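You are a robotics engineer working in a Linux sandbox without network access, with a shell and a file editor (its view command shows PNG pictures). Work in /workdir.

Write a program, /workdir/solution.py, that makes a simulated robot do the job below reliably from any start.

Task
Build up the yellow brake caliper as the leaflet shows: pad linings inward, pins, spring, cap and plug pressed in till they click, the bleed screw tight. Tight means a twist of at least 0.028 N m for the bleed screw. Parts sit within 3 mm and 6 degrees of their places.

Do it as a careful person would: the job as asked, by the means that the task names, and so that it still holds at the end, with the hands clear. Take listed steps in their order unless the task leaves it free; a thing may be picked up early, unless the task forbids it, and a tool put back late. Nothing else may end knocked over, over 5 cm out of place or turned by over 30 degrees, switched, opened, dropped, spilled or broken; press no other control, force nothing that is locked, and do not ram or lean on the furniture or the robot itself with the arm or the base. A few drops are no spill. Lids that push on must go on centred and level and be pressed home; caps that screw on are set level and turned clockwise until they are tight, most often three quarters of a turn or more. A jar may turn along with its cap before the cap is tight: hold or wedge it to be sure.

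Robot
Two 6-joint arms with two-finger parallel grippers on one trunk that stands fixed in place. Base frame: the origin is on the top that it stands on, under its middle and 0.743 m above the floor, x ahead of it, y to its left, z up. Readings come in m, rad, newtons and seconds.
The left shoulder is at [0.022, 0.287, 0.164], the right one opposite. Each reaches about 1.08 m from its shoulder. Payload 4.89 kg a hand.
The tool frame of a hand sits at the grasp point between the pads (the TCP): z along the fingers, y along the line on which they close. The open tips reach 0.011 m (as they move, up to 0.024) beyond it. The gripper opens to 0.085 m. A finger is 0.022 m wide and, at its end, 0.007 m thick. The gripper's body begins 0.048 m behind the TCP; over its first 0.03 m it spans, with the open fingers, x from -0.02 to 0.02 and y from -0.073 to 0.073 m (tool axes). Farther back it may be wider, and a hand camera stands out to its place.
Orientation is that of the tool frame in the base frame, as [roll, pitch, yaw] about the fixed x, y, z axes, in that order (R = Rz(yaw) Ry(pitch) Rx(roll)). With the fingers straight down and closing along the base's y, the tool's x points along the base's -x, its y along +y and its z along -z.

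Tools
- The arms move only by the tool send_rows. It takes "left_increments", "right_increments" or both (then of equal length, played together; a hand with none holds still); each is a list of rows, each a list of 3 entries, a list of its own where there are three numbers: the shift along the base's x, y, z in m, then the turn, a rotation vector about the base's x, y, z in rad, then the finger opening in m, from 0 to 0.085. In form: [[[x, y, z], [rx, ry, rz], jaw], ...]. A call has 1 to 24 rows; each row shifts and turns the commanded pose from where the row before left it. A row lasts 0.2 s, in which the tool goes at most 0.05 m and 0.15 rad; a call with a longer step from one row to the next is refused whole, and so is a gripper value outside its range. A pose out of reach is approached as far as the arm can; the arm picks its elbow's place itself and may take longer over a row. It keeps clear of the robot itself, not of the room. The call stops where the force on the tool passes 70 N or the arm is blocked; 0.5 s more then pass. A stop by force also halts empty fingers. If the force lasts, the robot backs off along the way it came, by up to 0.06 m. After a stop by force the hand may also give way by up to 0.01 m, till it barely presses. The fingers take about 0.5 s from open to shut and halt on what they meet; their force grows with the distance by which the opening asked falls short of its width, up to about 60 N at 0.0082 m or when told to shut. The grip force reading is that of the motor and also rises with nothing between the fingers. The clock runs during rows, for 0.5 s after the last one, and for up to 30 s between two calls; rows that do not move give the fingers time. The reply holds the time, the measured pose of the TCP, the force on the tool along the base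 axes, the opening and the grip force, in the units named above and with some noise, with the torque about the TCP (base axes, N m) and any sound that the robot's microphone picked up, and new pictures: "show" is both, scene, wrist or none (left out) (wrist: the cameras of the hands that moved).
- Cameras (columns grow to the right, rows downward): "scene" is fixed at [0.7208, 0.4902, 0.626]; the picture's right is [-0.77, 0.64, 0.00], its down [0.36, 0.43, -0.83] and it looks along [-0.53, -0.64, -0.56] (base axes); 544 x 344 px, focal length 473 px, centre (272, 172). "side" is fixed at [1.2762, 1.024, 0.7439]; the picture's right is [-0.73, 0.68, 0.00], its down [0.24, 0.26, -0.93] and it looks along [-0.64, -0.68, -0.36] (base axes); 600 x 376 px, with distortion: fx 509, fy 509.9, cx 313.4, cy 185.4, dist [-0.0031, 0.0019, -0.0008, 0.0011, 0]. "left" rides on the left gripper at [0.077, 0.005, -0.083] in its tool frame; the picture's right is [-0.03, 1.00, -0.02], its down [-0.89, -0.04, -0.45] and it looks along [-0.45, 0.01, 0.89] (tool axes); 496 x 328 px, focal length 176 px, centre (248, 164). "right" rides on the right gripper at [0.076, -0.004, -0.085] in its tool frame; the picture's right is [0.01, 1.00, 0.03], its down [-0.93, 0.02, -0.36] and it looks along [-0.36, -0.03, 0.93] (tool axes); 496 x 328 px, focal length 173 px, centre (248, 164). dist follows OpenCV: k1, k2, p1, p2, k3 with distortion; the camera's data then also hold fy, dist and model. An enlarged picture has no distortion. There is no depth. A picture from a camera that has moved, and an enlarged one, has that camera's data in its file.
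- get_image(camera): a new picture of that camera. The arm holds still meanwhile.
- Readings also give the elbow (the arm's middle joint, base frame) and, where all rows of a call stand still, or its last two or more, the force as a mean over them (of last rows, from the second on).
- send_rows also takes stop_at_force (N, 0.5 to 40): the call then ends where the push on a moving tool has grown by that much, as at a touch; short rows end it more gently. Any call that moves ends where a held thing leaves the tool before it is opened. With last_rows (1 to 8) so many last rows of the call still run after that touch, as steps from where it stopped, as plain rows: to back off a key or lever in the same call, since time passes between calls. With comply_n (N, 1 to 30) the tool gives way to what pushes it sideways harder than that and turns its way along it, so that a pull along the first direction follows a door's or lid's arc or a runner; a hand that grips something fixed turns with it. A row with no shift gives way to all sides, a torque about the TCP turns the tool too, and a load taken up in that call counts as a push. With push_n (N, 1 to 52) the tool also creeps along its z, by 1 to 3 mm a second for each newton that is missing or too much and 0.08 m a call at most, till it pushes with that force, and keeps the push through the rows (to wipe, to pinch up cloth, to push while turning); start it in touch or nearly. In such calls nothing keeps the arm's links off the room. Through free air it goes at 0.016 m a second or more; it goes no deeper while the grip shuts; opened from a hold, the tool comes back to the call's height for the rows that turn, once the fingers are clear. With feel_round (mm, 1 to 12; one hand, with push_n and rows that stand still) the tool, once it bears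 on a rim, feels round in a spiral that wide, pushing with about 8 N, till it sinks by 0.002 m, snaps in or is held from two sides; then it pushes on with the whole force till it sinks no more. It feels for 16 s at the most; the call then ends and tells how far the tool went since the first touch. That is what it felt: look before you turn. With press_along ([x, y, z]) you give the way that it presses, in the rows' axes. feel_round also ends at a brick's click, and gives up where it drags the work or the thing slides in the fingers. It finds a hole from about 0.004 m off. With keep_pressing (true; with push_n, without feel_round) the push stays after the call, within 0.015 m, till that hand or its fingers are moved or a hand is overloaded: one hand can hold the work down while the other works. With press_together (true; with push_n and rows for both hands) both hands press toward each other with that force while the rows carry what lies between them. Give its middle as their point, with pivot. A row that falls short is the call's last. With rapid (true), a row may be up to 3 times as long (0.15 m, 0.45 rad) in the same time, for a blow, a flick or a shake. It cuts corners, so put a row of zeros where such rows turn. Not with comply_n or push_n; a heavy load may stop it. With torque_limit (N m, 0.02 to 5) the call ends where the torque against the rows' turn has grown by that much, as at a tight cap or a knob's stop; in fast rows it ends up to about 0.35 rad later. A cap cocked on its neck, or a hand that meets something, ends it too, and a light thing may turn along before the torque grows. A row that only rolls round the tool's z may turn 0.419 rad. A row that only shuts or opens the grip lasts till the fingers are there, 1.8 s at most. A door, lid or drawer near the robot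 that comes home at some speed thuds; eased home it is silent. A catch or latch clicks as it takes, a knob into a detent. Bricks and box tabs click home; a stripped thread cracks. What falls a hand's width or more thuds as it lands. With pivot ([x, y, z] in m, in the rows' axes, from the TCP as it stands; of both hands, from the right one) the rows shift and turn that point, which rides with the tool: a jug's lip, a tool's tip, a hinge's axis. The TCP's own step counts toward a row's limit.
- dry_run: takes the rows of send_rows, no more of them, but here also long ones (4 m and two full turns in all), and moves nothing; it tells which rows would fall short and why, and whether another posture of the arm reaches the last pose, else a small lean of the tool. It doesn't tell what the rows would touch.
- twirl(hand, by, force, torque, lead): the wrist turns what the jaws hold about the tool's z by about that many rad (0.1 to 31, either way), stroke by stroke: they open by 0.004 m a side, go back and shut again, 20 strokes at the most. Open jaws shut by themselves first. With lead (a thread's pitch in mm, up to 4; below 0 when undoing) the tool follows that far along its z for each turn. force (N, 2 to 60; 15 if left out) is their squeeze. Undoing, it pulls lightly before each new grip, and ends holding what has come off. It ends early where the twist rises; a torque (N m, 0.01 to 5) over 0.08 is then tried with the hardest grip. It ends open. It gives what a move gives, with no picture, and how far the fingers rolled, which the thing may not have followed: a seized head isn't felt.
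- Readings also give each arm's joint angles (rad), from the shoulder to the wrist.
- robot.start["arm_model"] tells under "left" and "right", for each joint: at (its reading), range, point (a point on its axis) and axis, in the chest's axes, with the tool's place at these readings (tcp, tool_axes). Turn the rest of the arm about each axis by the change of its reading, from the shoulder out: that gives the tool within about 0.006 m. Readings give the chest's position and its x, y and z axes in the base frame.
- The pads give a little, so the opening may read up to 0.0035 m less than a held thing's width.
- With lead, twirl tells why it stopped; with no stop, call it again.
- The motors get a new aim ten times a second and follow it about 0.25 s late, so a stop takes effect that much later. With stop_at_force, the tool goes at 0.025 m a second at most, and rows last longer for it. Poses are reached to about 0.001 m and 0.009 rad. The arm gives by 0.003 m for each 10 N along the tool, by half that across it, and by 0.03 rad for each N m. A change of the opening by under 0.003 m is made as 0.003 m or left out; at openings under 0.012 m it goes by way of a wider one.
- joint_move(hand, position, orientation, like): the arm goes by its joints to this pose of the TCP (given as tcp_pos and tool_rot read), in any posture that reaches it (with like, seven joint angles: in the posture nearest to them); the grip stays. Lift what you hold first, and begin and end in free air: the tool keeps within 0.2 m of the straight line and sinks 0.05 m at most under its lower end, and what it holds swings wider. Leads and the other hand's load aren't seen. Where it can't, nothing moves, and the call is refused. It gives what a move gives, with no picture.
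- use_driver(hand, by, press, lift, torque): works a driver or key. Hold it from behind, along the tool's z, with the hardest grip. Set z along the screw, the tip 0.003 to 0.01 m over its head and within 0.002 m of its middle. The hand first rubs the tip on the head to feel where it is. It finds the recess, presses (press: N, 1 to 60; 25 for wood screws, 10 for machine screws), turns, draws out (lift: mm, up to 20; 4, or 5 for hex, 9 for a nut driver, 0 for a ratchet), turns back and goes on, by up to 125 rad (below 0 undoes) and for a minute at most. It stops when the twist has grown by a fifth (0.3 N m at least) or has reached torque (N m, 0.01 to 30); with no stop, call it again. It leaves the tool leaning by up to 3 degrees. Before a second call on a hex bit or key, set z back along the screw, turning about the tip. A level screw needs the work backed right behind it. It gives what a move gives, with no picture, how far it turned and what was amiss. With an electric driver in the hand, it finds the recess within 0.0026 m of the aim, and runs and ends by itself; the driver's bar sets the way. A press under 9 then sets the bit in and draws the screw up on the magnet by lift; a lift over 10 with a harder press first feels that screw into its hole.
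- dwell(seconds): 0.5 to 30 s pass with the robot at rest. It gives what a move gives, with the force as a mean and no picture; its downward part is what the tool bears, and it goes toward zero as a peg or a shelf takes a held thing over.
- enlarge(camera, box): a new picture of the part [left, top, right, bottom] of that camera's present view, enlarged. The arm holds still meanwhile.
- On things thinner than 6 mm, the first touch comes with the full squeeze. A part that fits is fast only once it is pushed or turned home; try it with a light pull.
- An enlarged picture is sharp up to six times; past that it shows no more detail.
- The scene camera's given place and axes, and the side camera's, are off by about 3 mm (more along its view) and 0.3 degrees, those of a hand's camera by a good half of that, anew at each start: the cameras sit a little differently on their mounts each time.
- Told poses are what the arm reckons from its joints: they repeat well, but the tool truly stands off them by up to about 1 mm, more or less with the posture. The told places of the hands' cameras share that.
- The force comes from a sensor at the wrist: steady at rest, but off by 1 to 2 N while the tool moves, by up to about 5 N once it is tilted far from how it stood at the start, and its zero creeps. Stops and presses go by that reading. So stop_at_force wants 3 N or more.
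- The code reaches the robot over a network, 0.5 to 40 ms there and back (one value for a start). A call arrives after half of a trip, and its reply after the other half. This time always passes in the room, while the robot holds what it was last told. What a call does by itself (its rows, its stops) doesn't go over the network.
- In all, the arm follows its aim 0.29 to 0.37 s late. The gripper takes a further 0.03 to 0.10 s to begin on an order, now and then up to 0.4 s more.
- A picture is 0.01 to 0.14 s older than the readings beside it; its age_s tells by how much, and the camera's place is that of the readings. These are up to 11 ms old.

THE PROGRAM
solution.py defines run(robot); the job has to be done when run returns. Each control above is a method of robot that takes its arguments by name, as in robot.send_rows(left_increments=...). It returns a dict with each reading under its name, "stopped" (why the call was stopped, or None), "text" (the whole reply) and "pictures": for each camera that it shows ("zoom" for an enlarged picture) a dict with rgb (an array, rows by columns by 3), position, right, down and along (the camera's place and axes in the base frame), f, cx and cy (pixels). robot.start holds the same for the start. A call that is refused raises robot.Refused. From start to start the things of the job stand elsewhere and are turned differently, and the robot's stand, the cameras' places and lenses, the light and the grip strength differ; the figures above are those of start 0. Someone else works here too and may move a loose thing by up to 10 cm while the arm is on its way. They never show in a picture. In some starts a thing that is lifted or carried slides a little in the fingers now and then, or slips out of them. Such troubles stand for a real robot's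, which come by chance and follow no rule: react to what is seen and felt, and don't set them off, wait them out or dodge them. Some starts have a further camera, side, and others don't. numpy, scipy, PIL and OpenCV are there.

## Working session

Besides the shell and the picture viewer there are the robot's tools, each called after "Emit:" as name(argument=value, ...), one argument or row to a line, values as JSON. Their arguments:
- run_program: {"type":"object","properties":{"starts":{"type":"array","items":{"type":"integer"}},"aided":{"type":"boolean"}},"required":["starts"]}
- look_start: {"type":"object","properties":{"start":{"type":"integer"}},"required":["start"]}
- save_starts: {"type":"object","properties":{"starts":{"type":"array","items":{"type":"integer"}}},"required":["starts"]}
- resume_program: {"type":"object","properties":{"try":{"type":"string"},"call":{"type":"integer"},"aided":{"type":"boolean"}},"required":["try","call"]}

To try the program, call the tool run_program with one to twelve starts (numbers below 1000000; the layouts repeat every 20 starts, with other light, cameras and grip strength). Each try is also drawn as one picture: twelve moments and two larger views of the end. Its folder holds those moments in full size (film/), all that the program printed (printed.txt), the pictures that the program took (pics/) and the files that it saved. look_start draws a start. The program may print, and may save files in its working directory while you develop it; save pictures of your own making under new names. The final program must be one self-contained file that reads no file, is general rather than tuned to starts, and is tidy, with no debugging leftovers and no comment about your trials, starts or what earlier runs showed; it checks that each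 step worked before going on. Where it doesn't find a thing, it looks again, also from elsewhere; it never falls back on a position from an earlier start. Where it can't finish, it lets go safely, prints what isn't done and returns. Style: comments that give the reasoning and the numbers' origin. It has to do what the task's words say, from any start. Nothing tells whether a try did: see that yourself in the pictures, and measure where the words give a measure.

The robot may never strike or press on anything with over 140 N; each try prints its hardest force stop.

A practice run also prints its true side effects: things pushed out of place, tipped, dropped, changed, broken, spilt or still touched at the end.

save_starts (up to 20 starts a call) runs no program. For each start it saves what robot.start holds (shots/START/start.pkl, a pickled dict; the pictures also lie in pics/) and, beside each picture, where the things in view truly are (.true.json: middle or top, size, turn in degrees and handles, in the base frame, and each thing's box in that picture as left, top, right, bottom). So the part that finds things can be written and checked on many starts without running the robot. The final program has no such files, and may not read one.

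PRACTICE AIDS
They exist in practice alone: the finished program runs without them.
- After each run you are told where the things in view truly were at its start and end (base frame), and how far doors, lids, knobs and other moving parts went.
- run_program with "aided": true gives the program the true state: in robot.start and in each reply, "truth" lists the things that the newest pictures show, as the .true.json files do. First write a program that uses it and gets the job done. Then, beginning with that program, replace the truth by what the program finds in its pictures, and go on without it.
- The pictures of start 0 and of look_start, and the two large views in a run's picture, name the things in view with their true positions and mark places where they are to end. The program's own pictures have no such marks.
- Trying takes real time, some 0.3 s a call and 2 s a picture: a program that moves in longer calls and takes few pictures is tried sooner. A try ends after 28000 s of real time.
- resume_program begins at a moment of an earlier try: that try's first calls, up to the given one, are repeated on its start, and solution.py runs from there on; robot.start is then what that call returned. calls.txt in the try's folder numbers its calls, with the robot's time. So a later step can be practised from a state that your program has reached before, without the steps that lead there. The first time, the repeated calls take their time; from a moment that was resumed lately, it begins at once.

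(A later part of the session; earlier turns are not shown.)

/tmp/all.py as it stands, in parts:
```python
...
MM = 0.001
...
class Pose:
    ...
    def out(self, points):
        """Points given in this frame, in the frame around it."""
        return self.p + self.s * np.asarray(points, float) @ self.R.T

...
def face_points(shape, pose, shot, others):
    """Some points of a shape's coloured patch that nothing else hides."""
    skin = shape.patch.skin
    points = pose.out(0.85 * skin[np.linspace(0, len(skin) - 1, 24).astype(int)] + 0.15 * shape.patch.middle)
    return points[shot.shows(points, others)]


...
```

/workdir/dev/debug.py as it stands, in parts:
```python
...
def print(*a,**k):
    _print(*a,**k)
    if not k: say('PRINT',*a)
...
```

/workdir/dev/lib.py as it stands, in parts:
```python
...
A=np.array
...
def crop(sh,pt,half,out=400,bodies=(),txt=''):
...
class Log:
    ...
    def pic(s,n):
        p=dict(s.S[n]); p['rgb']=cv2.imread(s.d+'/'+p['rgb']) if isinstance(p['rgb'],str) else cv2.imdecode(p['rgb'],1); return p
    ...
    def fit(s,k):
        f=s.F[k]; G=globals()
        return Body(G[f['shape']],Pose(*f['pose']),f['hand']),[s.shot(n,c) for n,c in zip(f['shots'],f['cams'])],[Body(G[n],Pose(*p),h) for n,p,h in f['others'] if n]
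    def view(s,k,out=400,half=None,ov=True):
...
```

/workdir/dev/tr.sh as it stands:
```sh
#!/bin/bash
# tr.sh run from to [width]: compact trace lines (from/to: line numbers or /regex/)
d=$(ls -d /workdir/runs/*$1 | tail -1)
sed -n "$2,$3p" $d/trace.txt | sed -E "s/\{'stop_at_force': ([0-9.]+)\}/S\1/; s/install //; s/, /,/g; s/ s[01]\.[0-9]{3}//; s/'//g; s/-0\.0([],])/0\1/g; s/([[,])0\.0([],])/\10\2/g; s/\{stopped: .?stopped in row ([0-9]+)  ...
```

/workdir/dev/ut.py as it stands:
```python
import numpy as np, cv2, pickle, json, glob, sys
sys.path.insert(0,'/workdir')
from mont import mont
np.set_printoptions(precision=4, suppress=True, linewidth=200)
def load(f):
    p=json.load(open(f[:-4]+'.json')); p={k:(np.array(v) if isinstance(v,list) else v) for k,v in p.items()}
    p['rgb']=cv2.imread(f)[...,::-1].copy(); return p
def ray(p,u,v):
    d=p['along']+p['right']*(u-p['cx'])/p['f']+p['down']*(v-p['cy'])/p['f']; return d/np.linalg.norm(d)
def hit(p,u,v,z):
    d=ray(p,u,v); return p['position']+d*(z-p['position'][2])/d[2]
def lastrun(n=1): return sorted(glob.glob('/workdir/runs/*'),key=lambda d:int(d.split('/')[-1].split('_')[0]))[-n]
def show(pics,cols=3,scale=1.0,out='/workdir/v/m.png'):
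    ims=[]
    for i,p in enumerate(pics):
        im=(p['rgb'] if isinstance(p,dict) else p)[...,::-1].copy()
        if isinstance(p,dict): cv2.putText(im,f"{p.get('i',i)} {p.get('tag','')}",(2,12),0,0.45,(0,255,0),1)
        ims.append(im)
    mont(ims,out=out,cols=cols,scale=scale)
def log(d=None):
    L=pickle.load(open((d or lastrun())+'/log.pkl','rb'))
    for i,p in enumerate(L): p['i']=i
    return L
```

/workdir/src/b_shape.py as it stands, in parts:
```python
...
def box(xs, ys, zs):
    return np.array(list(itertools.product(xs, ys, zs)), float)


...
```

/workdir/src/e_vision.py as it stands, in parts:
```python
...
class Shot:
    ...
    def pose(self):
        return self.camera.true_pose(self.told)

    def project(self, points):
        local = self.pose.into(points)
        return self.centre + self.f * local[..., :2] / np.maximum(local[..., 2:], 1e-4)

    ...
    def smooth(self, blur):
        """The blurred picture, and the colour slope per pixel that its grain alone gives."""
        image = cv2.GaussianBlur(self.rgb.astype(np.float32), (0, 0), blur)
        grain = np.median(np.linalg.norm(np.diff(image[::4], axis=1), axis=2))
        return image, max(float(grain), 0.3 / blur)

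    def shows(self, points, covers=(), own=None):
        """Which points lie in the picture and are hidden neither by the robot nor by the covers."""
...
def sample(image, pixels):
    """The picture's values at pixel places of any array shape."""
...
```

Emit:
run_program(
  starts=[53,59,63,66,60,64],
)

```text
start 53: the program ran to its end; ended at 585 s after 462 calls; force stops 0; side effects: none; picture: runs/033_start53/film.png
truly, at the start (base frame, m): caliper pad middle [0.17, 0.236, 0.042], turned 77.0 degrees; caliper pad middle [0.235, 0.222, 0.042], turned 77.0 degrees; pad pin middle [0.127, -0.155, 0.024], turned -126.0 degrees; pad pin middle [0.1, -0.194, 0.024], turned -126.0 degrees; pad spring middle [0.337, 0.197, 0.006], turned -103.0 degrees; inlet plug middle [0.083, -0.3, 0.014], turned 51.0 degrees; brake cleaner can middle [0.629, 0.516, 0.093], turned -87.0 degrees; leaflet middle [0.404, -0.134, 0.117], turned -74.0 degrees
truly, at the end (base frame, m): caliper pad middle [0.121, 0.056, 0.061], turned 85.0 degrees; caliper pad middle [0.158, 0.054, 0.061], turned -94.0 degrees; pad pin middle [0.136, 0.078, 0.088], turned 87.0 degrees; pad pin middle [0.132, 0.032, 0.088], turned -95.0 degrees; pad spring middle [0.14, 0.055, 0.098], turned -94.0 degrees; bleed screw middle [0.179, -0.002, 0.099], turned -61.0 degrees; dust cap middle [0.179, -0.002, 0.111], turned 114.0 degrees; inlet plug middle [0.188, 0.104, 0.096], turned 83.0 degrees
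first pin: the fingers met something on their way down
dust cap: the fingers missed it
real 657 s, cpu 35, 98 pictures, 218 MB

start 59: the program ran to its end; ended at 494 s after 560 calls; force stops 0; side effects: none; picture: runs/033_start59/film.png
truly, at the start (base frame, m): caliper pad middle [0.123, 0.279, 0.046], turned 81.0 degrees; caliper pad middle [0.189, 0.269, 0.046], turned 81.0 degrees; pad pin middle [0.115, -0.146, 0.028], turned -126.0 degrees; pad pin middle [0.088, -0.185, 0.028], turned -126.0 degrees; pad spring middle [0.263, 0.106, 0.01], turned -94.0 degrees; bleed screw middle [0.099, -0.251, 0.021], turned -116.0 degrees; dust cap middle [0.031, -0.193, 0.023], turned 76.0 degrees; inlet plug middle [0.072, -0.29, 0.018], turned 130.0 degrees; leaflet middle [0.423, -0.178, 0.131], turned -110.0 degrees; brake cleaner can middle [0.643, 0.477, 0.111], turned -88.0 degrees
truly, at the end (base frame, m): caliper pad middle [0.158, 0.029, 0.065], turned -96.0 degrees; caliper pad middle [0.122, 0.033, 0.065], turned 84.0 degrees; pad pin middle [0.053, 0.032, 0.001], turned 3.0 degrees; pad pin middle [0.091, -0.187, 0.028], turned -127.0 degrees; pad spring middle [0.263, 0.106, 0.01], turned -94.0 degrees; bleed screw middle [0.101, -0.254, 0.021], turned -117.0 degrees; dust cap middle [0.033, -0.195, 0.023], turned 75.0 degrees; inlet plug middle [0.073, -0.291, 0.018], turned 126.0 degrees
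first pin: the fingers met something on their way down
first pin: the fingers met something on their way down
first pin: the fingers met something on their way down
first pin: the fingers met something on their way down
first pin: it does not show where it was let go
first pin: the right arm has no free way to [ 0.049 -0.119  0.6  ]
first pin: the right arm has no free way to [ 0.093 -0.72   0.6  ]
first pin: neither hand has room to take the first pin to its seat
first pin: neither hand has room to take the first pin to its seat
first pin: the right arm has no free way to [ 0.05  -0.119  0.6  ]
Stopped: the first pin is not in after 10 attempts. Not fitted: first pin, second pin, spring, bleed screw, inlet plug, dust cap
real 668 s, cpu 103, 317 pictures, 215 MB

start 63: the program ran to its end; ended at 553 s after 466 calls; force stops 0; side effects: none; picture: runs/033_start63/film.png
truly, at the start (base frame, m): caliper pad middle [0.066, 0.225, 0.047], turned -52.0 degrees; caliper pad middle [0.12, 0.266, 0.047], turned -52.0 degrees; pad pin middle [0.129, -0.152, 0.029], turned -78.0 degrees; pad pin middle [0.139, -0.2, 0.029], turned -78.0 degrees; pad spring middle [0.265, 0.158, 0.01], turned -86.0 degrees; bleed screw middle [0.198, -0.237, 0.021], turned -24.0 degrees; dust cap middle [0.107, -0.25, 0.024], turned -46.0 degrees; inlet plug middle [0.208, -0.285, 0.018], turned -5.0 degrees; leaflet middle [0.494, 0.128, 0.13], turned -103.0 degrees
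truly, at the end (base frame, m): caliper pad middle [0.151, 0.053, 0.066], turned -85.0 degrees; caliper pad middle [0.113, 0.049, 0.066], turned 95.0 degrees; pad pin middle [0.124, 0.073, 0.094], turned -85.0 degrees; pad pin middle [0.129, 0.027, 0.094], turned -85.0 degrees; pad spring middle [0.132, 0.051, 0.104], turned -85.0 degrees; bleed screw middle [0.182, 0.0, 0.105], turned 173.0 degrees; dust cap middle [0.182, 0.0, 0.118], turned -41.0 degrees; inlet plug middle [0.172, 0.109, 0.102], turned 19.0 degrees
real 622 s, cpu 34, 99 pictures, 216 MB

start 66: the program ran to its end; ended at 587 s after 467 calls; force stops 0; side effects: none; picture: runs/033_start66/film.png
truly, at the start (base frame, m): caliper pad middle [0.054, 0.135, 0.044], turned 90.0 degrees; caliper pad middle [0.123, 0.135, 0.044], turned 90.0 degrees; pad pin middle [0.221, -0.234, 0.025], turned -83.0 degrees; pad pin middle [0.227, -0.283, 0.025], turned -83.0 degrees; pad spring middle [0.194, 0.23, 0.006], turned -93.0 degrees; bleed screw middle [0.284, -0.326, 0.017], turned -40.0 degrees; dust cap middle [0.198, -0.328, 0.02], turned -157.0 degrees; inlet plug middle [0.29, -0.376, 0.015], turned -92.0 degrees; leaflet middle [0.44, -0.158, 0.129], turned -90.0 degrees; brake cleaner can middle [0.564, 0.404, 0.108], turned -78.0 degrees
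truly, at the end (base frame, m): caliper pad middle [0.115, -0.052, 0.064], turned 89.0 degrees; caliper pad middle [0.153, -0.052, 0.064], turned -90.0 degrees; pad pin middle [0.128, -0.028, 0.092], turned -91.0 degrees; pad pin middle [0.127, -0.076, 0.092], turned -91.0 degrees; pad spring middle [0.134, -0.052, 0.102], turned -91.0 degrees; bleed screw middle [0.179, -0.108, 0.103], turned 29.0 degrees; dust cap middle [0.179, -0.108, 0.116], turned -143.0 degrees; inlet plug middle [0.181, 0.003, 0.1], turned -10.0 degrees
real 669 s, cpu 59, 117 pictures, 216 MB

start 60: the program ran to its end; ended at 364 s after 327 calls; force stops 9, the hardest at 111 N; side effects: bc leaflet is still touched; picture: runs/033_start60/film.png
truly, at the start (base frame, m): caliper pad middle [0.265, -0.225, 0.045], turned -86.0 degrees; caliper pad middle [0.201, -0.229, 0.045], turned -86.0 degrees; pad pin middle [0.221, 0.107, 0.028], turned 101.0 degrees; pad pin middle [0.213, 0.152, 0.028], turned 101.0 degrees; pad spring middle [0.107, -0.208, 0.01], turned 99.0 degrees; bleed screw middle [0.157, 0.188, 0.02], turned -94.0 degrees; dust cap middle [0.242, 0.215, 0.023], turned 117.0 degrees; inlet plug middle [0.149, 0.234, 0.018], turned -12.0 degrees
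truly, at the end (base frame, m): caliper pad middle [0.182, -0.049, 0.063], turned -88.0 degrees; caliper pad middle [0.146, -0.049, 0.063], turned 93.0 degrees; pad pin middle [0.171, -0.07, 0.09], turned 92.0 degrees; pad pin middle [0.17, -0.026, 0.09], turned 92.0 degrees; pad spring middle [0.107, -0.208, 0.01], turned 99.0 degrees; bleed screw middle [0.157, 0.188, 0.02], turned -94.0 degrees; dust cap middle [0.242, 0.215, 0.023], turned 117.0 degrees; inlet plug middle [0.149, 0.234, 0.018], turned -12.0 degrees; leaflet middle [-0.083, -0.052, 0.162], turned 85.0 degrees; small parts block middle [0.203, 0.174, 0.013], turned 101.0 degrees
front pad: it is no longer where it was seen
spring: neither hand has room to take the spring to its seat
spring: stopped in row 21 (left hand): the force on the tool passed its limit at 77 N (the readings are from after the stop); the commanded pose is now the measured one
spring: stopped in row 8 (left hand): the force on the tool passed its limit at 111 N (the readings are from after the stop); the commanded pose is now the measured one
spring: stopped in row 8 (left hand): the force on the tool passed its limit at 76 N (the readings are from after the stop); the commanded pose is now the measured one
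spring: stopped in row 5 (left hand): the force on the tool passed its limit at 70 N (the readings are from after the stop); the commanded pose is now the measured one
spring: stopped in row 3 (left hand): the force on the tool passed its limit at 72 N (the readings are from after the stop); the commanded pose is now the measured one
spring: stopped in row 3 (left hand): the force on the tool passed its limit at 81 N (the readings are from after the stop); the commanded pose is now the measured one
spring: stopped in row 3 (left hand): the force on the tool passed its limit at 85 N (the readings are from after the stop); the commanded pose is now the measured one
spring: stopped in row 2 (left hand): the held thing left the tool; the commanded pose is now the measured one
spring: stopped in row 3 (left hand): the force on the tool passed its limit at 80 N (the readings are from after the stop); the commanded pose is now the measured one
Stopped: the spring is not in after 10 attempts. Not fitted: spring, bleed screw, inlet plug, dust cap
real 490 s, cpu 111, 148 pictures, 225 MB

start 64: the program ran to its end; ended at 680 s after 587 calls; force stops 0; side effects: none; picture: runs/033_start64/film.png
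truly, at the start (base frame, m): caliper pad middle [0.182, -0.267, 0.045], turned -98.0 degrees; caliper pad middle [0.116, -0.258, 0.045], turned -98.0 degrees; pad pin middle [0.095, 0.166, 0.028], turned 97.0 degrees; pad pin middle [0.089, 0.213, 0.028], turned 97.0 degrees; pad spring middle [0.03, -0.254, 0.009], turned 91.0 degrees; dust cap middle [0.128, 0.26, 0.022], turned 99.0 degrees; inlet plug middle [0.029, 0.301, 0.017], turned -125.0 degrees; pad rack middle [0.149, -0.263, 0.01], turned 82.0 degrees
truly, at the end (base frame, m): caliper pad middle [0.154, -0.041, 0.064], turned -87.0 degrees; caliper pad middle [0.117, -0.042, 0.064], turned 93.0 degrees; pad pin middle [0.142, -0.064, 0.091], turned 93.0 degrees; pad pin middle [0.14, -0.019, 0.091], turned 93.0 degrees; pad spring middle [0.135, -0.042, 0.101], turned 93.0 degrees; bleed screw middle [0.089, 0.009, 0.102], turned -151.0 degrees; dust cap middle [0.089, 0.009, 0.114], turned 88.0 degrees; inlet plug middle [0.095, -0.097, 0.099], turned -160.0 degrees
bleed screw: its thread has not taken
real 815 s, cpu 50, 164 pictures, 225 MB
```

```bash
cd /workdir && grep "LEAFLET" runs/033_start60/trace.txt | awk '{print $1,$2,$5,$6,$10,$11,$15,$16}' | tr '\n' ';' | cut -c1-2500; echo; grep -n "PLAN\|PRINT\|look_at travel" runs/033_start60/trace.txt | cut -c1-100 | sed -n 1,32p
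```

```text
34.1 fit#37 [-172.3, -70.5, 88.6] s1.002 m0.62 n554;34.1 fit#38 [-181.2, -73.0, 90.1] s1.009 m0.61 n539;34.1 fit#39 [-175.7, -61.5, 88.5] s1.043 m0.61 n524;34.1 fit#40 [-181.1, -65.1, 86.9] s1.066 m0.57 n513;34.1 fit#41 [-170.9, -70.0, -91.3] s0.991 m0.43 n794;34.1 fit#42 [-172.3, -70.6, 88.6] s1.002 m0.61 n554;

72:  34.1 PLAN back pad right  cost 0.00 short 0.000 [[0.33, 0.2, 0.08, 1.84], [0.99, 0.36, 0.1, -0.
111:  88.2 PLAN front pad right  cost 0.00 short 0.000 [[0.26, 0.26, 0.09, -1.37], [0.9, 0.37, 0.11,
116:  91.2 PRINT front pad: it is no longer where it was seen
118:  93.8 look_at travel r 8  [297.1, -199.2, 187.6] F [-0.5, -0.8, -0.6] gap 14.9 0.1 
124:  93.8 PLAN front pad left  cost 0.00 short 0.000 [[1.06, 0.66, 0.09, -0.45], [1.03, 0.47, 0.11,
165: 144.0 look_at travel l 8  [229.1, 148.6, 187.3] F [0.4, -0.3, 0.0] gap 14.9 0.0 
204: 144.0 PLAN first pin left  cost 0.00 short 0.000 [[0.61, 0.34, 0.04, 0.79], [1.0, 0.49, 0.11, 1
244: 175.1 PLAN second pin left  cost 0.00 short 0.000 [[0.5, 0.3, 0.04, 0.68], [0.95, 0.45, 0.11, 0
283: 209.7 look_at travel l 9  [90.0, -247.7, 187.4] F [0.7, 0.5, -0.2] gap 19.2 0.1 
334: 219.1 look_at travel l 7  [283.2, -239.1, 187.4] F [-0.2, 0.1, -0.4] gap 19.2 0.1 
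409: 233.1 look_at travel l 18  [39.3, 105.1, 188.0] F [-0.1, -0.2, 0.0] gap 19.2 0.1 
460: 241.8 look_at travel l 8  [257.6, 123.2, 187.3] F [-0.4, 0.2, 0.1] gap 19.2 0.0 
523: 254.0 look_at travel l 14  [46.7, -88.7, 187.7] F [0.2, 0.1, 0.0] gap 19.2 0.0 
609: 268.5 look_at travel l 7  [241.0, -80.2, 187.8] F [-0.5, -0.1, -0.2] gap 19.2 0.0 
708: 287.6 look_at travel l 18  [231.0, -408.2, 188.0] F [0.0, 0.5, 0.0] gap 19.2 0.1 
720: 317.5 look_at travel r 24  [206.5, 298.8, 327.9] F [-0.9, -0.7, 0.0] gap 14.9 0.1 
721: 320.4 look_at travel r 11  [7.1, 358.6, 260.1] F [-1.4, -0.2, 0.4] gap 14.9 0.0 
739: 326.2 look_at travel r 17  [200.5, 366.6, 187.4] F [-0.6, -0.7, -0.2] gap 14.9 0.0 
741: 326.2 PRINT spring: neither hand has room to take the spring to its seat
745: 335.1 look_at travel l 15  [-141.7, 131.9, 188.4] F [0.3, -0.2, 0.5] gap 19.2 0.0 
807: 348.0 look_at travel l 21  [-234.1, 113.6, 289.3] F [2.6, 0.9, 3.4] gap 19.2 1.3 {'stopped': 's
808: 348.0 PRINT spring: stopped in row 21 (left hand): the force on the tool passed its limit at 77
810: 350.5 look_at travel l 13  [-70.9, 101.4, 259.8] F [0.4, -1.1, 3.7] gap 21.6 0.2 {'stopped': 's
811: 350.5 PRINT spring: stopped in row 8 (left hand): the force on the tool passed its limit at 111
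813: 352.7 look_at travel l 9  [-83.7, 105.4, 284.4] F [0.6, -0.4, 0.1] gap 20.8 13.4 {'stopped': 's
814: 352.7 PRINT spring: stopped in row 8 (left hand): the force on the tool passed its limit at 76 
816: 354.4 look_at travel l 6  [-83.5, 105.4, 278.5] F [0.4, 0.4, 0.7] gap 20.0 13.7 {'stopped': 'st
817: 354.4 PRINT spring: stopped in row 5 (left hand): the force on the tool passed its limit at 70 
819: 355.6 look_at travel l 4  [-84.7, 104.6, 275.1] F [-1.4, -2.0, -0.4] gap 19.6 8.6 {'stopped': '
820: 355.6 PRINT spring: stopped in row 3 (left hand): the force on the tool passed its limit at 72 
822: 356.9 look_at travel l 4  [-85.7, 103.9, 270.4] F [-1.4, -0.6, 2.1] gap 20.0 12.4 {'stopped': '
823: 356.9 PRINT spring: stopped in row 3 (left hand): the force on the tool passed its limit at 81 
```

View /workdir/runs/033_start60/film.png

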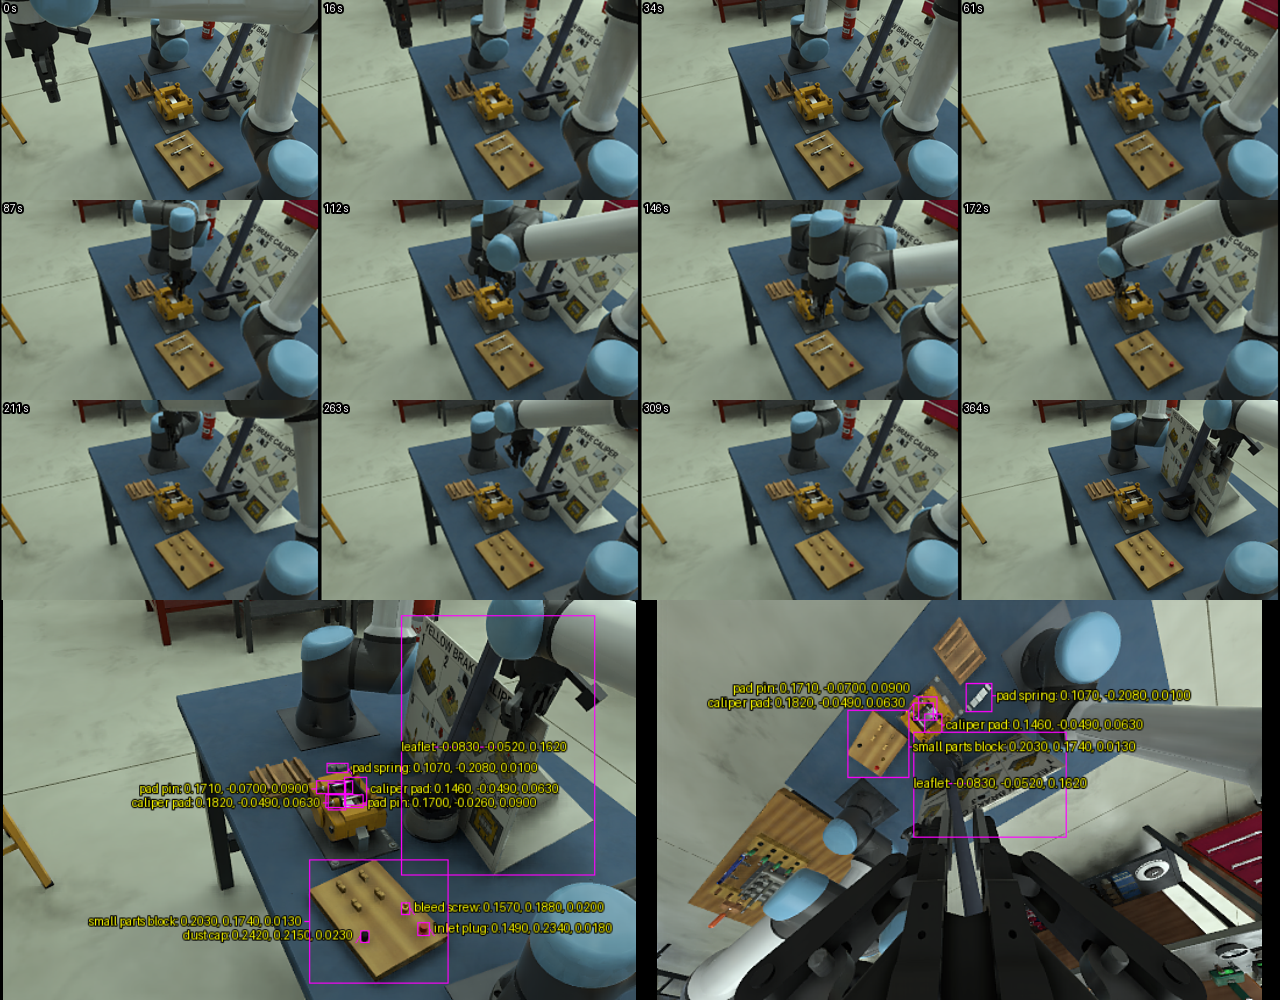

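```bash
cd /workdir && dev/tr.sh 033_start60 283 300 130; dev/tr.sh 033_start60 742 745 150; dev/tr.sh 033_start60 804 807 150;  dev/tr.sh 033_start60 112 123 130; cd dev; python - <<'EOF'
from lib import *
L=Log('033_start60')
ks=[i for i,f in enumerate(L.F) if f['shape']=='SPRING']
n=L.F[ks[0]]['shots'][0]
k=max(ks[:12],key=lambda k:L.F[k]['match'])
b,shots,o=L.fit(42)
sh=[s for s in shots if s.camera.name=='scene'][-1]
show([cv2.resize(L.pic(n-1)['rgb'],(600,400))]+L.view(k,400)+[crop(sh,b.pose.out(b.shape.middle),0.3,400,[b])],3)
EOF
```

```text
 209.7 look_at travel l 9  [90.0,-247.7,187.4] F [0.7,0.5,-0.2] gap 19.2 0.1 
 209.7  fit#164 follow RACK [234.3,-227.0,-2.3] [0,0,93.6] d[1.4,0.4,0] m0.64 n78 [le94]
 209.7  fit#165 match_among SPRING [158.1,-114.1,41.4] [0,0,93.7] d[2.1,0.4,0] m0.29 n252 [le95]
 209.7  fit#166 match_among SPRING [158.9,-114.1,41.3] [0,0,91.0] d[0.7,0.3,0] m0.30 n251 [le95]
 209.7  fit#167 match_among SPRING [156.1,-113.4,41.4] [0,0.0,102.2] d[2.3,1.0,0] m0.20 n252 [le95]
 209.7  fit#168 match_among SPRING [208.9,-109.4,41.4] [0,0,-51.8] d[-0.5,0.6,0] m0.57 n98 [le95]
 209.7  fit#169 match_among SPRING [185.7,-125.8,51.6] [90.0,0,-174.8] d[-0.4,0.2,0] m0.26 n249 [le95]
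 209.7  fit#170 match_among SPRING [145.3,-127.5,51.6] [90.0,0,179.9] d[0.6,-1.5,0] m0.21 n319 [le95]
 209.7  fit#171 match_among SPRING [208.6,-127.0,51.6] [90.0,0,-166.2] d[-0.2,0.6,0] m0.31 n200 [le95]
 209.7  fit#172 match_among SPRING [173.8,-97.7,51.6] [90.0,0,26.3] d[-1.1,0.8,0] m0.24 n206 [le95]
 209.7  fit#173 match_among SPRING [168.9,-113.9,66.8] [180.0,0,-122.9] d[-1.2,0,0] m0.09 n144 [le95]
 209.7  fit#174 match_among SPRING [186.3,-120.2,66.8] [180.0,0,-21.7] d[2.9,0.3,0] m0.14 n198 [le95]
 209.7  fit#175 match_among SPRING [162.3,-117.9,66.8] [180.0,0,-29.2] d[-1.1,0.4,0] m0.16 n264 [le95]
 209.7  fit#176 match_among SPRING [170.4,-112.9,66.8] [180.0,0,-130.3] d[0.3,1.0,0] m0.12 n133 [le95]
 209.7  fit#177 match_among SPRING [105.6,-207.3,-2.1] [0,0,98.5] d[0.8,-0.5,0] m0.90 n469 [le96]
 209.7  fit#178 match_among SPRING [105.6,-207.3,-2.1] [0,0,-81.5] d[0.9,-0.5,0] m0.90 n467 [le96]
 209.7  fit#179 match_among SPRING [105.6,-207.3,-2.1] [0,0,-81.5] d[0.9,-0.5,0] m0.91 n467 [le96]
 209.7  fit#180 match_among SPRING [105.6,-207.3,-2.1] [0,0,98.5] d[-1.4,-0.5,0] m0.89 n469 [le96]
 326.2  way right [ 1.23  0.79  0.19 -1.12] [ 1.23  0.27  0.6  -1.5 ] room [1. 1.] top 0.60 n 21
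 331.4 make_way travel r 21  [24.9,-121.9,599.9] F [-0.8,0.1,-0.6] gap 14.9 0.1 
 331.4  way left [ 1.91  0.27  0.6  -1.51] [ 1.79  0.33  0.19 -1.35] room [0.86 1.  ] top 0.57 n 15
 335.1 look_at travel l 15  [-141.7,131.9,188.4] F [0.3,-0.2,0.5] gap 19.2 0.0 
 335.1  fit#648 match_among SPRING [-211.3,125.0,23.3] [180.0,0,-97.7] d[-0.3,-1.0,0] m0.59 n109 [le147]
 335.1  fit#649 match_among SPRING [-190.8,123.4,23.3] [-180.0,0,82.6] d[-2.0,-0.4,0] m0.59 n114 [le147]
 335.1  way left [ 1.79  0.33  0.19 -1.35] [2.02 0.4  0.26 0.45] room [-0.29  1.  ] top 0.35 n 21
 348.0 look_at travel l 21  [-234.1,113.6,289.3] F [2.6,0.9,3.4] gap 19.2 1.3 {stopped: stopped in row 21 (left hand): the force on the tool passed it
  88.2  way right [ 0.99  0.35  0.16 -0.63] [ 0.26  0.26  0.14 -1.37] room [1. 1.] top 0.15 n 8
  91.2 take travel r 8  [271.8,-223.2,138.9] F [-0.7,-0.4,-0.3] gap 14.9 0.0 
  91.2  fit#76 match_among PAD [269.6,-224.6,80.0] [0.1,0,-86.2] d[-3.0,-0.9,0.1] m0.79 n605 [ri61]
  91.2  fit#77 match_among PAD [269.6,-224.6,80.0] [0.1,0,-86.2] d[-0.8,-0.9,0.1] m0.79 n605 [ri61]
  91.2 PRINT front pad: it is no longer where it was seen
  91.2  way right [ 0.27  0.26  0.14 -1.36] [ 0.32  0.3   0.19 -0.46] room [1. 1.] top 0.19 n 8
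  93.8 look_at travel r 8  [297.1,-199.2,187.6] F [-0.5,-0.8,-0.6] gap 14.9 0.1 
  93.8  fit#78 follow RACK [232.9,-227.4,-1.7] [0,0,93.6] d[-3.0,-0.7,0] m0.86 n486 [ri62]
  93.8  fit#79 match_among PAD [269.4,-224.7,79.6] [0,0,-86.6] d[-0.4,2.6,0] m0.70 n272 [ri62]
  93.8  fit#80 match_among PAD [269.7,-229.7,79.7] [0,0,-86.5] d[-0.5,0,0] m0.51 n276 [ri62]
  93.8  fit#81 match_among PAD [270.2,-238.9,79.6] [0,0,-86.9] d[-0.4,-0.3,0] m0.38 n278 [ri62]
  93.8  fit#82 match_among PAD [269.3,-224.6,79.6] [0,0,-86.6] d[2.2,-4.1,0] m0.68 n289 [ri62]
```

View /workdir/v/m.png

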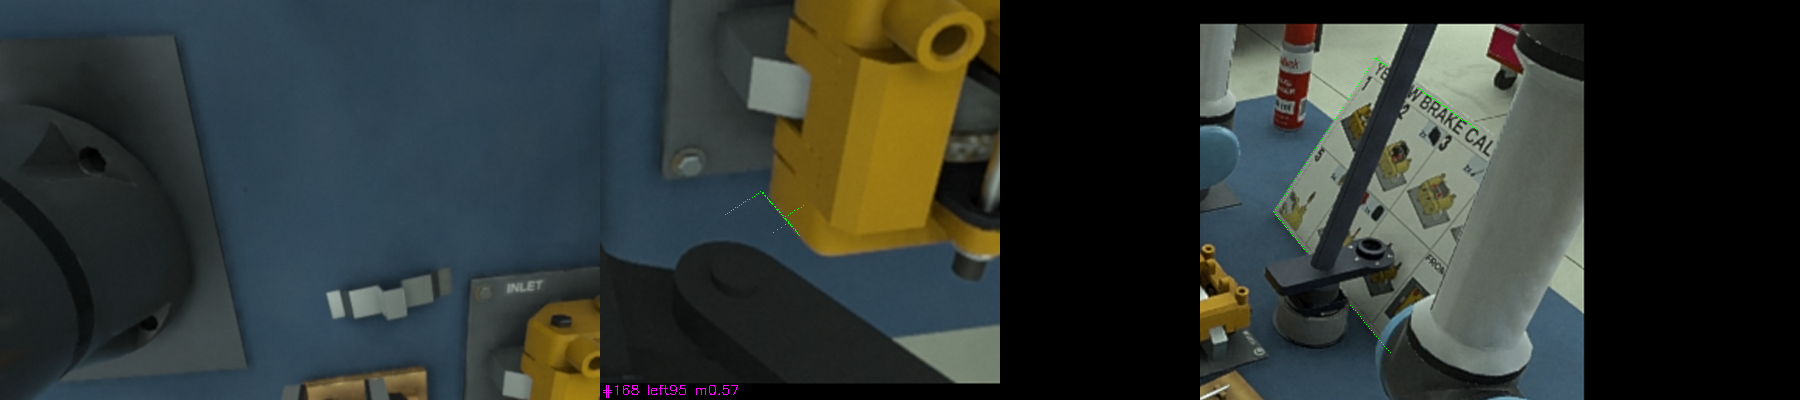

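```bash
cd /workdir/dev && cat > t14.py <<'EOF'
from lib import *
def lr(v): v=np.log(v+4); return A([v[2]-v[0],v[1]-v[0],np.log(np.exp(v).mean())])
rows={}
plate=box(np.linspace(-95,95,20),np.linspace(-67,67,14),[6.1])*MM
for d in sorted(glob.glob('/workdir/runs/02[489]_*/log.pkl')+glob.glob('/workdir/runs/033_start6[04]/log.pkl')):
    L=Log(os.path.dirname(d)); W={}
    for k,f in enumerate(L.F):
        if f['caller']=='calibrated_fit' and f['match']>0.5:
            b,shots,o=L.fit(k); V={}
            for sh in shots:
                p=b.pose.out(plate); p=p[sh.shows(p,[b]+o)]
                V.setdefault(sh.camera.name,[]).append(sample(sh.smooth(0.7)[0],sh.project(p)))
            for c,v in V.items():
                v=np.vstack(v)
                if len(v)>10: W[c]=lr(np.median(v,0))
    for c in W: rows.setdefault('plate',[]).append((W[c],W[c]))
    seen=set()
    for k,f in enumerate(L.F):
        if f['caller'] in('match_among','follow') and f['match']>0.68 and f['shape'] in('SPRING','PAD','PIN','SCREW','PLUG','CAP','BLOCK','RACK'):
            c=L.S[f['shots'][0]]['cam']
            if (f['shape'],f['shots'][0]) in seen or c not in W or k>400: continue
            b,shots,o=L.fit(k); sh=shots[0]; p=face_points(b.shape,b.pose,sh,o)
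            if len(p)<16: continue
            seen.add((f['shape'],f['shots'][0]))
            rows.setdefault(f['shape'],[]).append((lr(np.median(sample(sh.smooth(0.7)[0],sh.project(p)),0)),W[c]))
            if f['shape']=='SPRING': rows.setdefault('bench',[]).append((lr(np.median(sample(sh.smooth(0.7)[0],sh.project(b.pose.out(box((-.03,0,.03),(-.025,.025),[0])))),0)),W[c]))
    del L
for n,r in rows.items():
    r=A(r); a,b=r[:,0],r[:,0]-r[:,1]
    print(f'{n:7s}{len(r):4d} raw',np.percentile(a,(0,50,100),0).T.round(2).tolist(),' bal',np.percentile(b,(0,50,100),0).T.round(2).tolist())
EOF
python t14.py
```

```text
plate    68 raw [[-0.34, -0.11, 0.09], [-0.19, -0.05, 0.12], [3.98, 4.33, 4.65]]  bal [[0.0, 0.0, 0.0], [0.0, 0.0, 0.0], [0.0, 0.0, 0.0]]
BLOCK    40 raw [[-1.04, -0.84, -0.62], [-0.46, -0.32, -0.12], [4.48, 4.74, 5.01]]  bal [[-0.86, -0.69, -0.49], [-0.3, -0.25, -0.2], [0.02, 0.35, 0.62]]
PAD      43 raw [[-0.48, -0.17, 0.1], [-0.24, -0.08, 0.1], [2.88, 3.9, 4.44]]  bal [[-0.48, -0.04, 0.15], [-0.25, -0.04, 0.05], [-1.42, -0.52, 0.05]]
PLUG     29 raw [[-2.28, -1.4, -0.79], [-1.76, -1.21, -0.94], [4.0, 4.31, 4.64]]  bal [[-1.93, -1.32, -0.71], [-1.69, -1.12, -0.88], [-0.63, -0.06, 0.3]]
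CAP      28 raw [[-0.7, -0.26, 0.02], [-0.27, -0.14, 0.06], [2.98, 3.37, 3.66]]  bal [[-0.41, -0.11, 0.0], [-0.19, -0.07, -0.0], [-1.41, -1.09, -0.78]]
RACK     15 raw [[-1.14, -0.78, -0.57], [-0.39, -0.32, -0.15], [4.41, 4.59, 4.74]]  bal [[-1.02, -0.66, -0.45], [-0.34, -0.28, -0.2], [-0.16, 0.16, 0.4]]
SPRING   25 raw [[-0.32, -0.12, 0.06], [-0.19, -0.04, 0.1], [4.47, 4.93, 5.52]]  bal [[-0.05, 0.02, 0.07], [-0.02, 0.01, 0.04], [0.07, 0.54, 1.12]]
bench    25 raw [[-0.01, 0.19, 0.54], [0.01, 0.13, 0.36], [4.02, 4.46, 4.63]]  bal [[0.24, 0.34, 0.46], [0.12, 0.19, 0.24], [-0.24, 0.07, 0.3]]
SCREW    17 raw [[-1.73, -1.37, -0.78], [-0.55, -0.43, -0.24], [4.07, 4.34, 4.65]]  bal [[-1.61, -1.17, -0.65], [-0.44, -0.35, -0.21], [-0.27, -0.06, 0.17]]
PIN      18 raw [[-0.75, -0.5, -0.19], [-0.3, -0.22, -0.08], [3.63, 3.97, 4.27]]  bal [[-0.56, -0.33, -0.11], [-0.2, -0.15, -0.05], [-0.94, -0.48, -0.2]]
```

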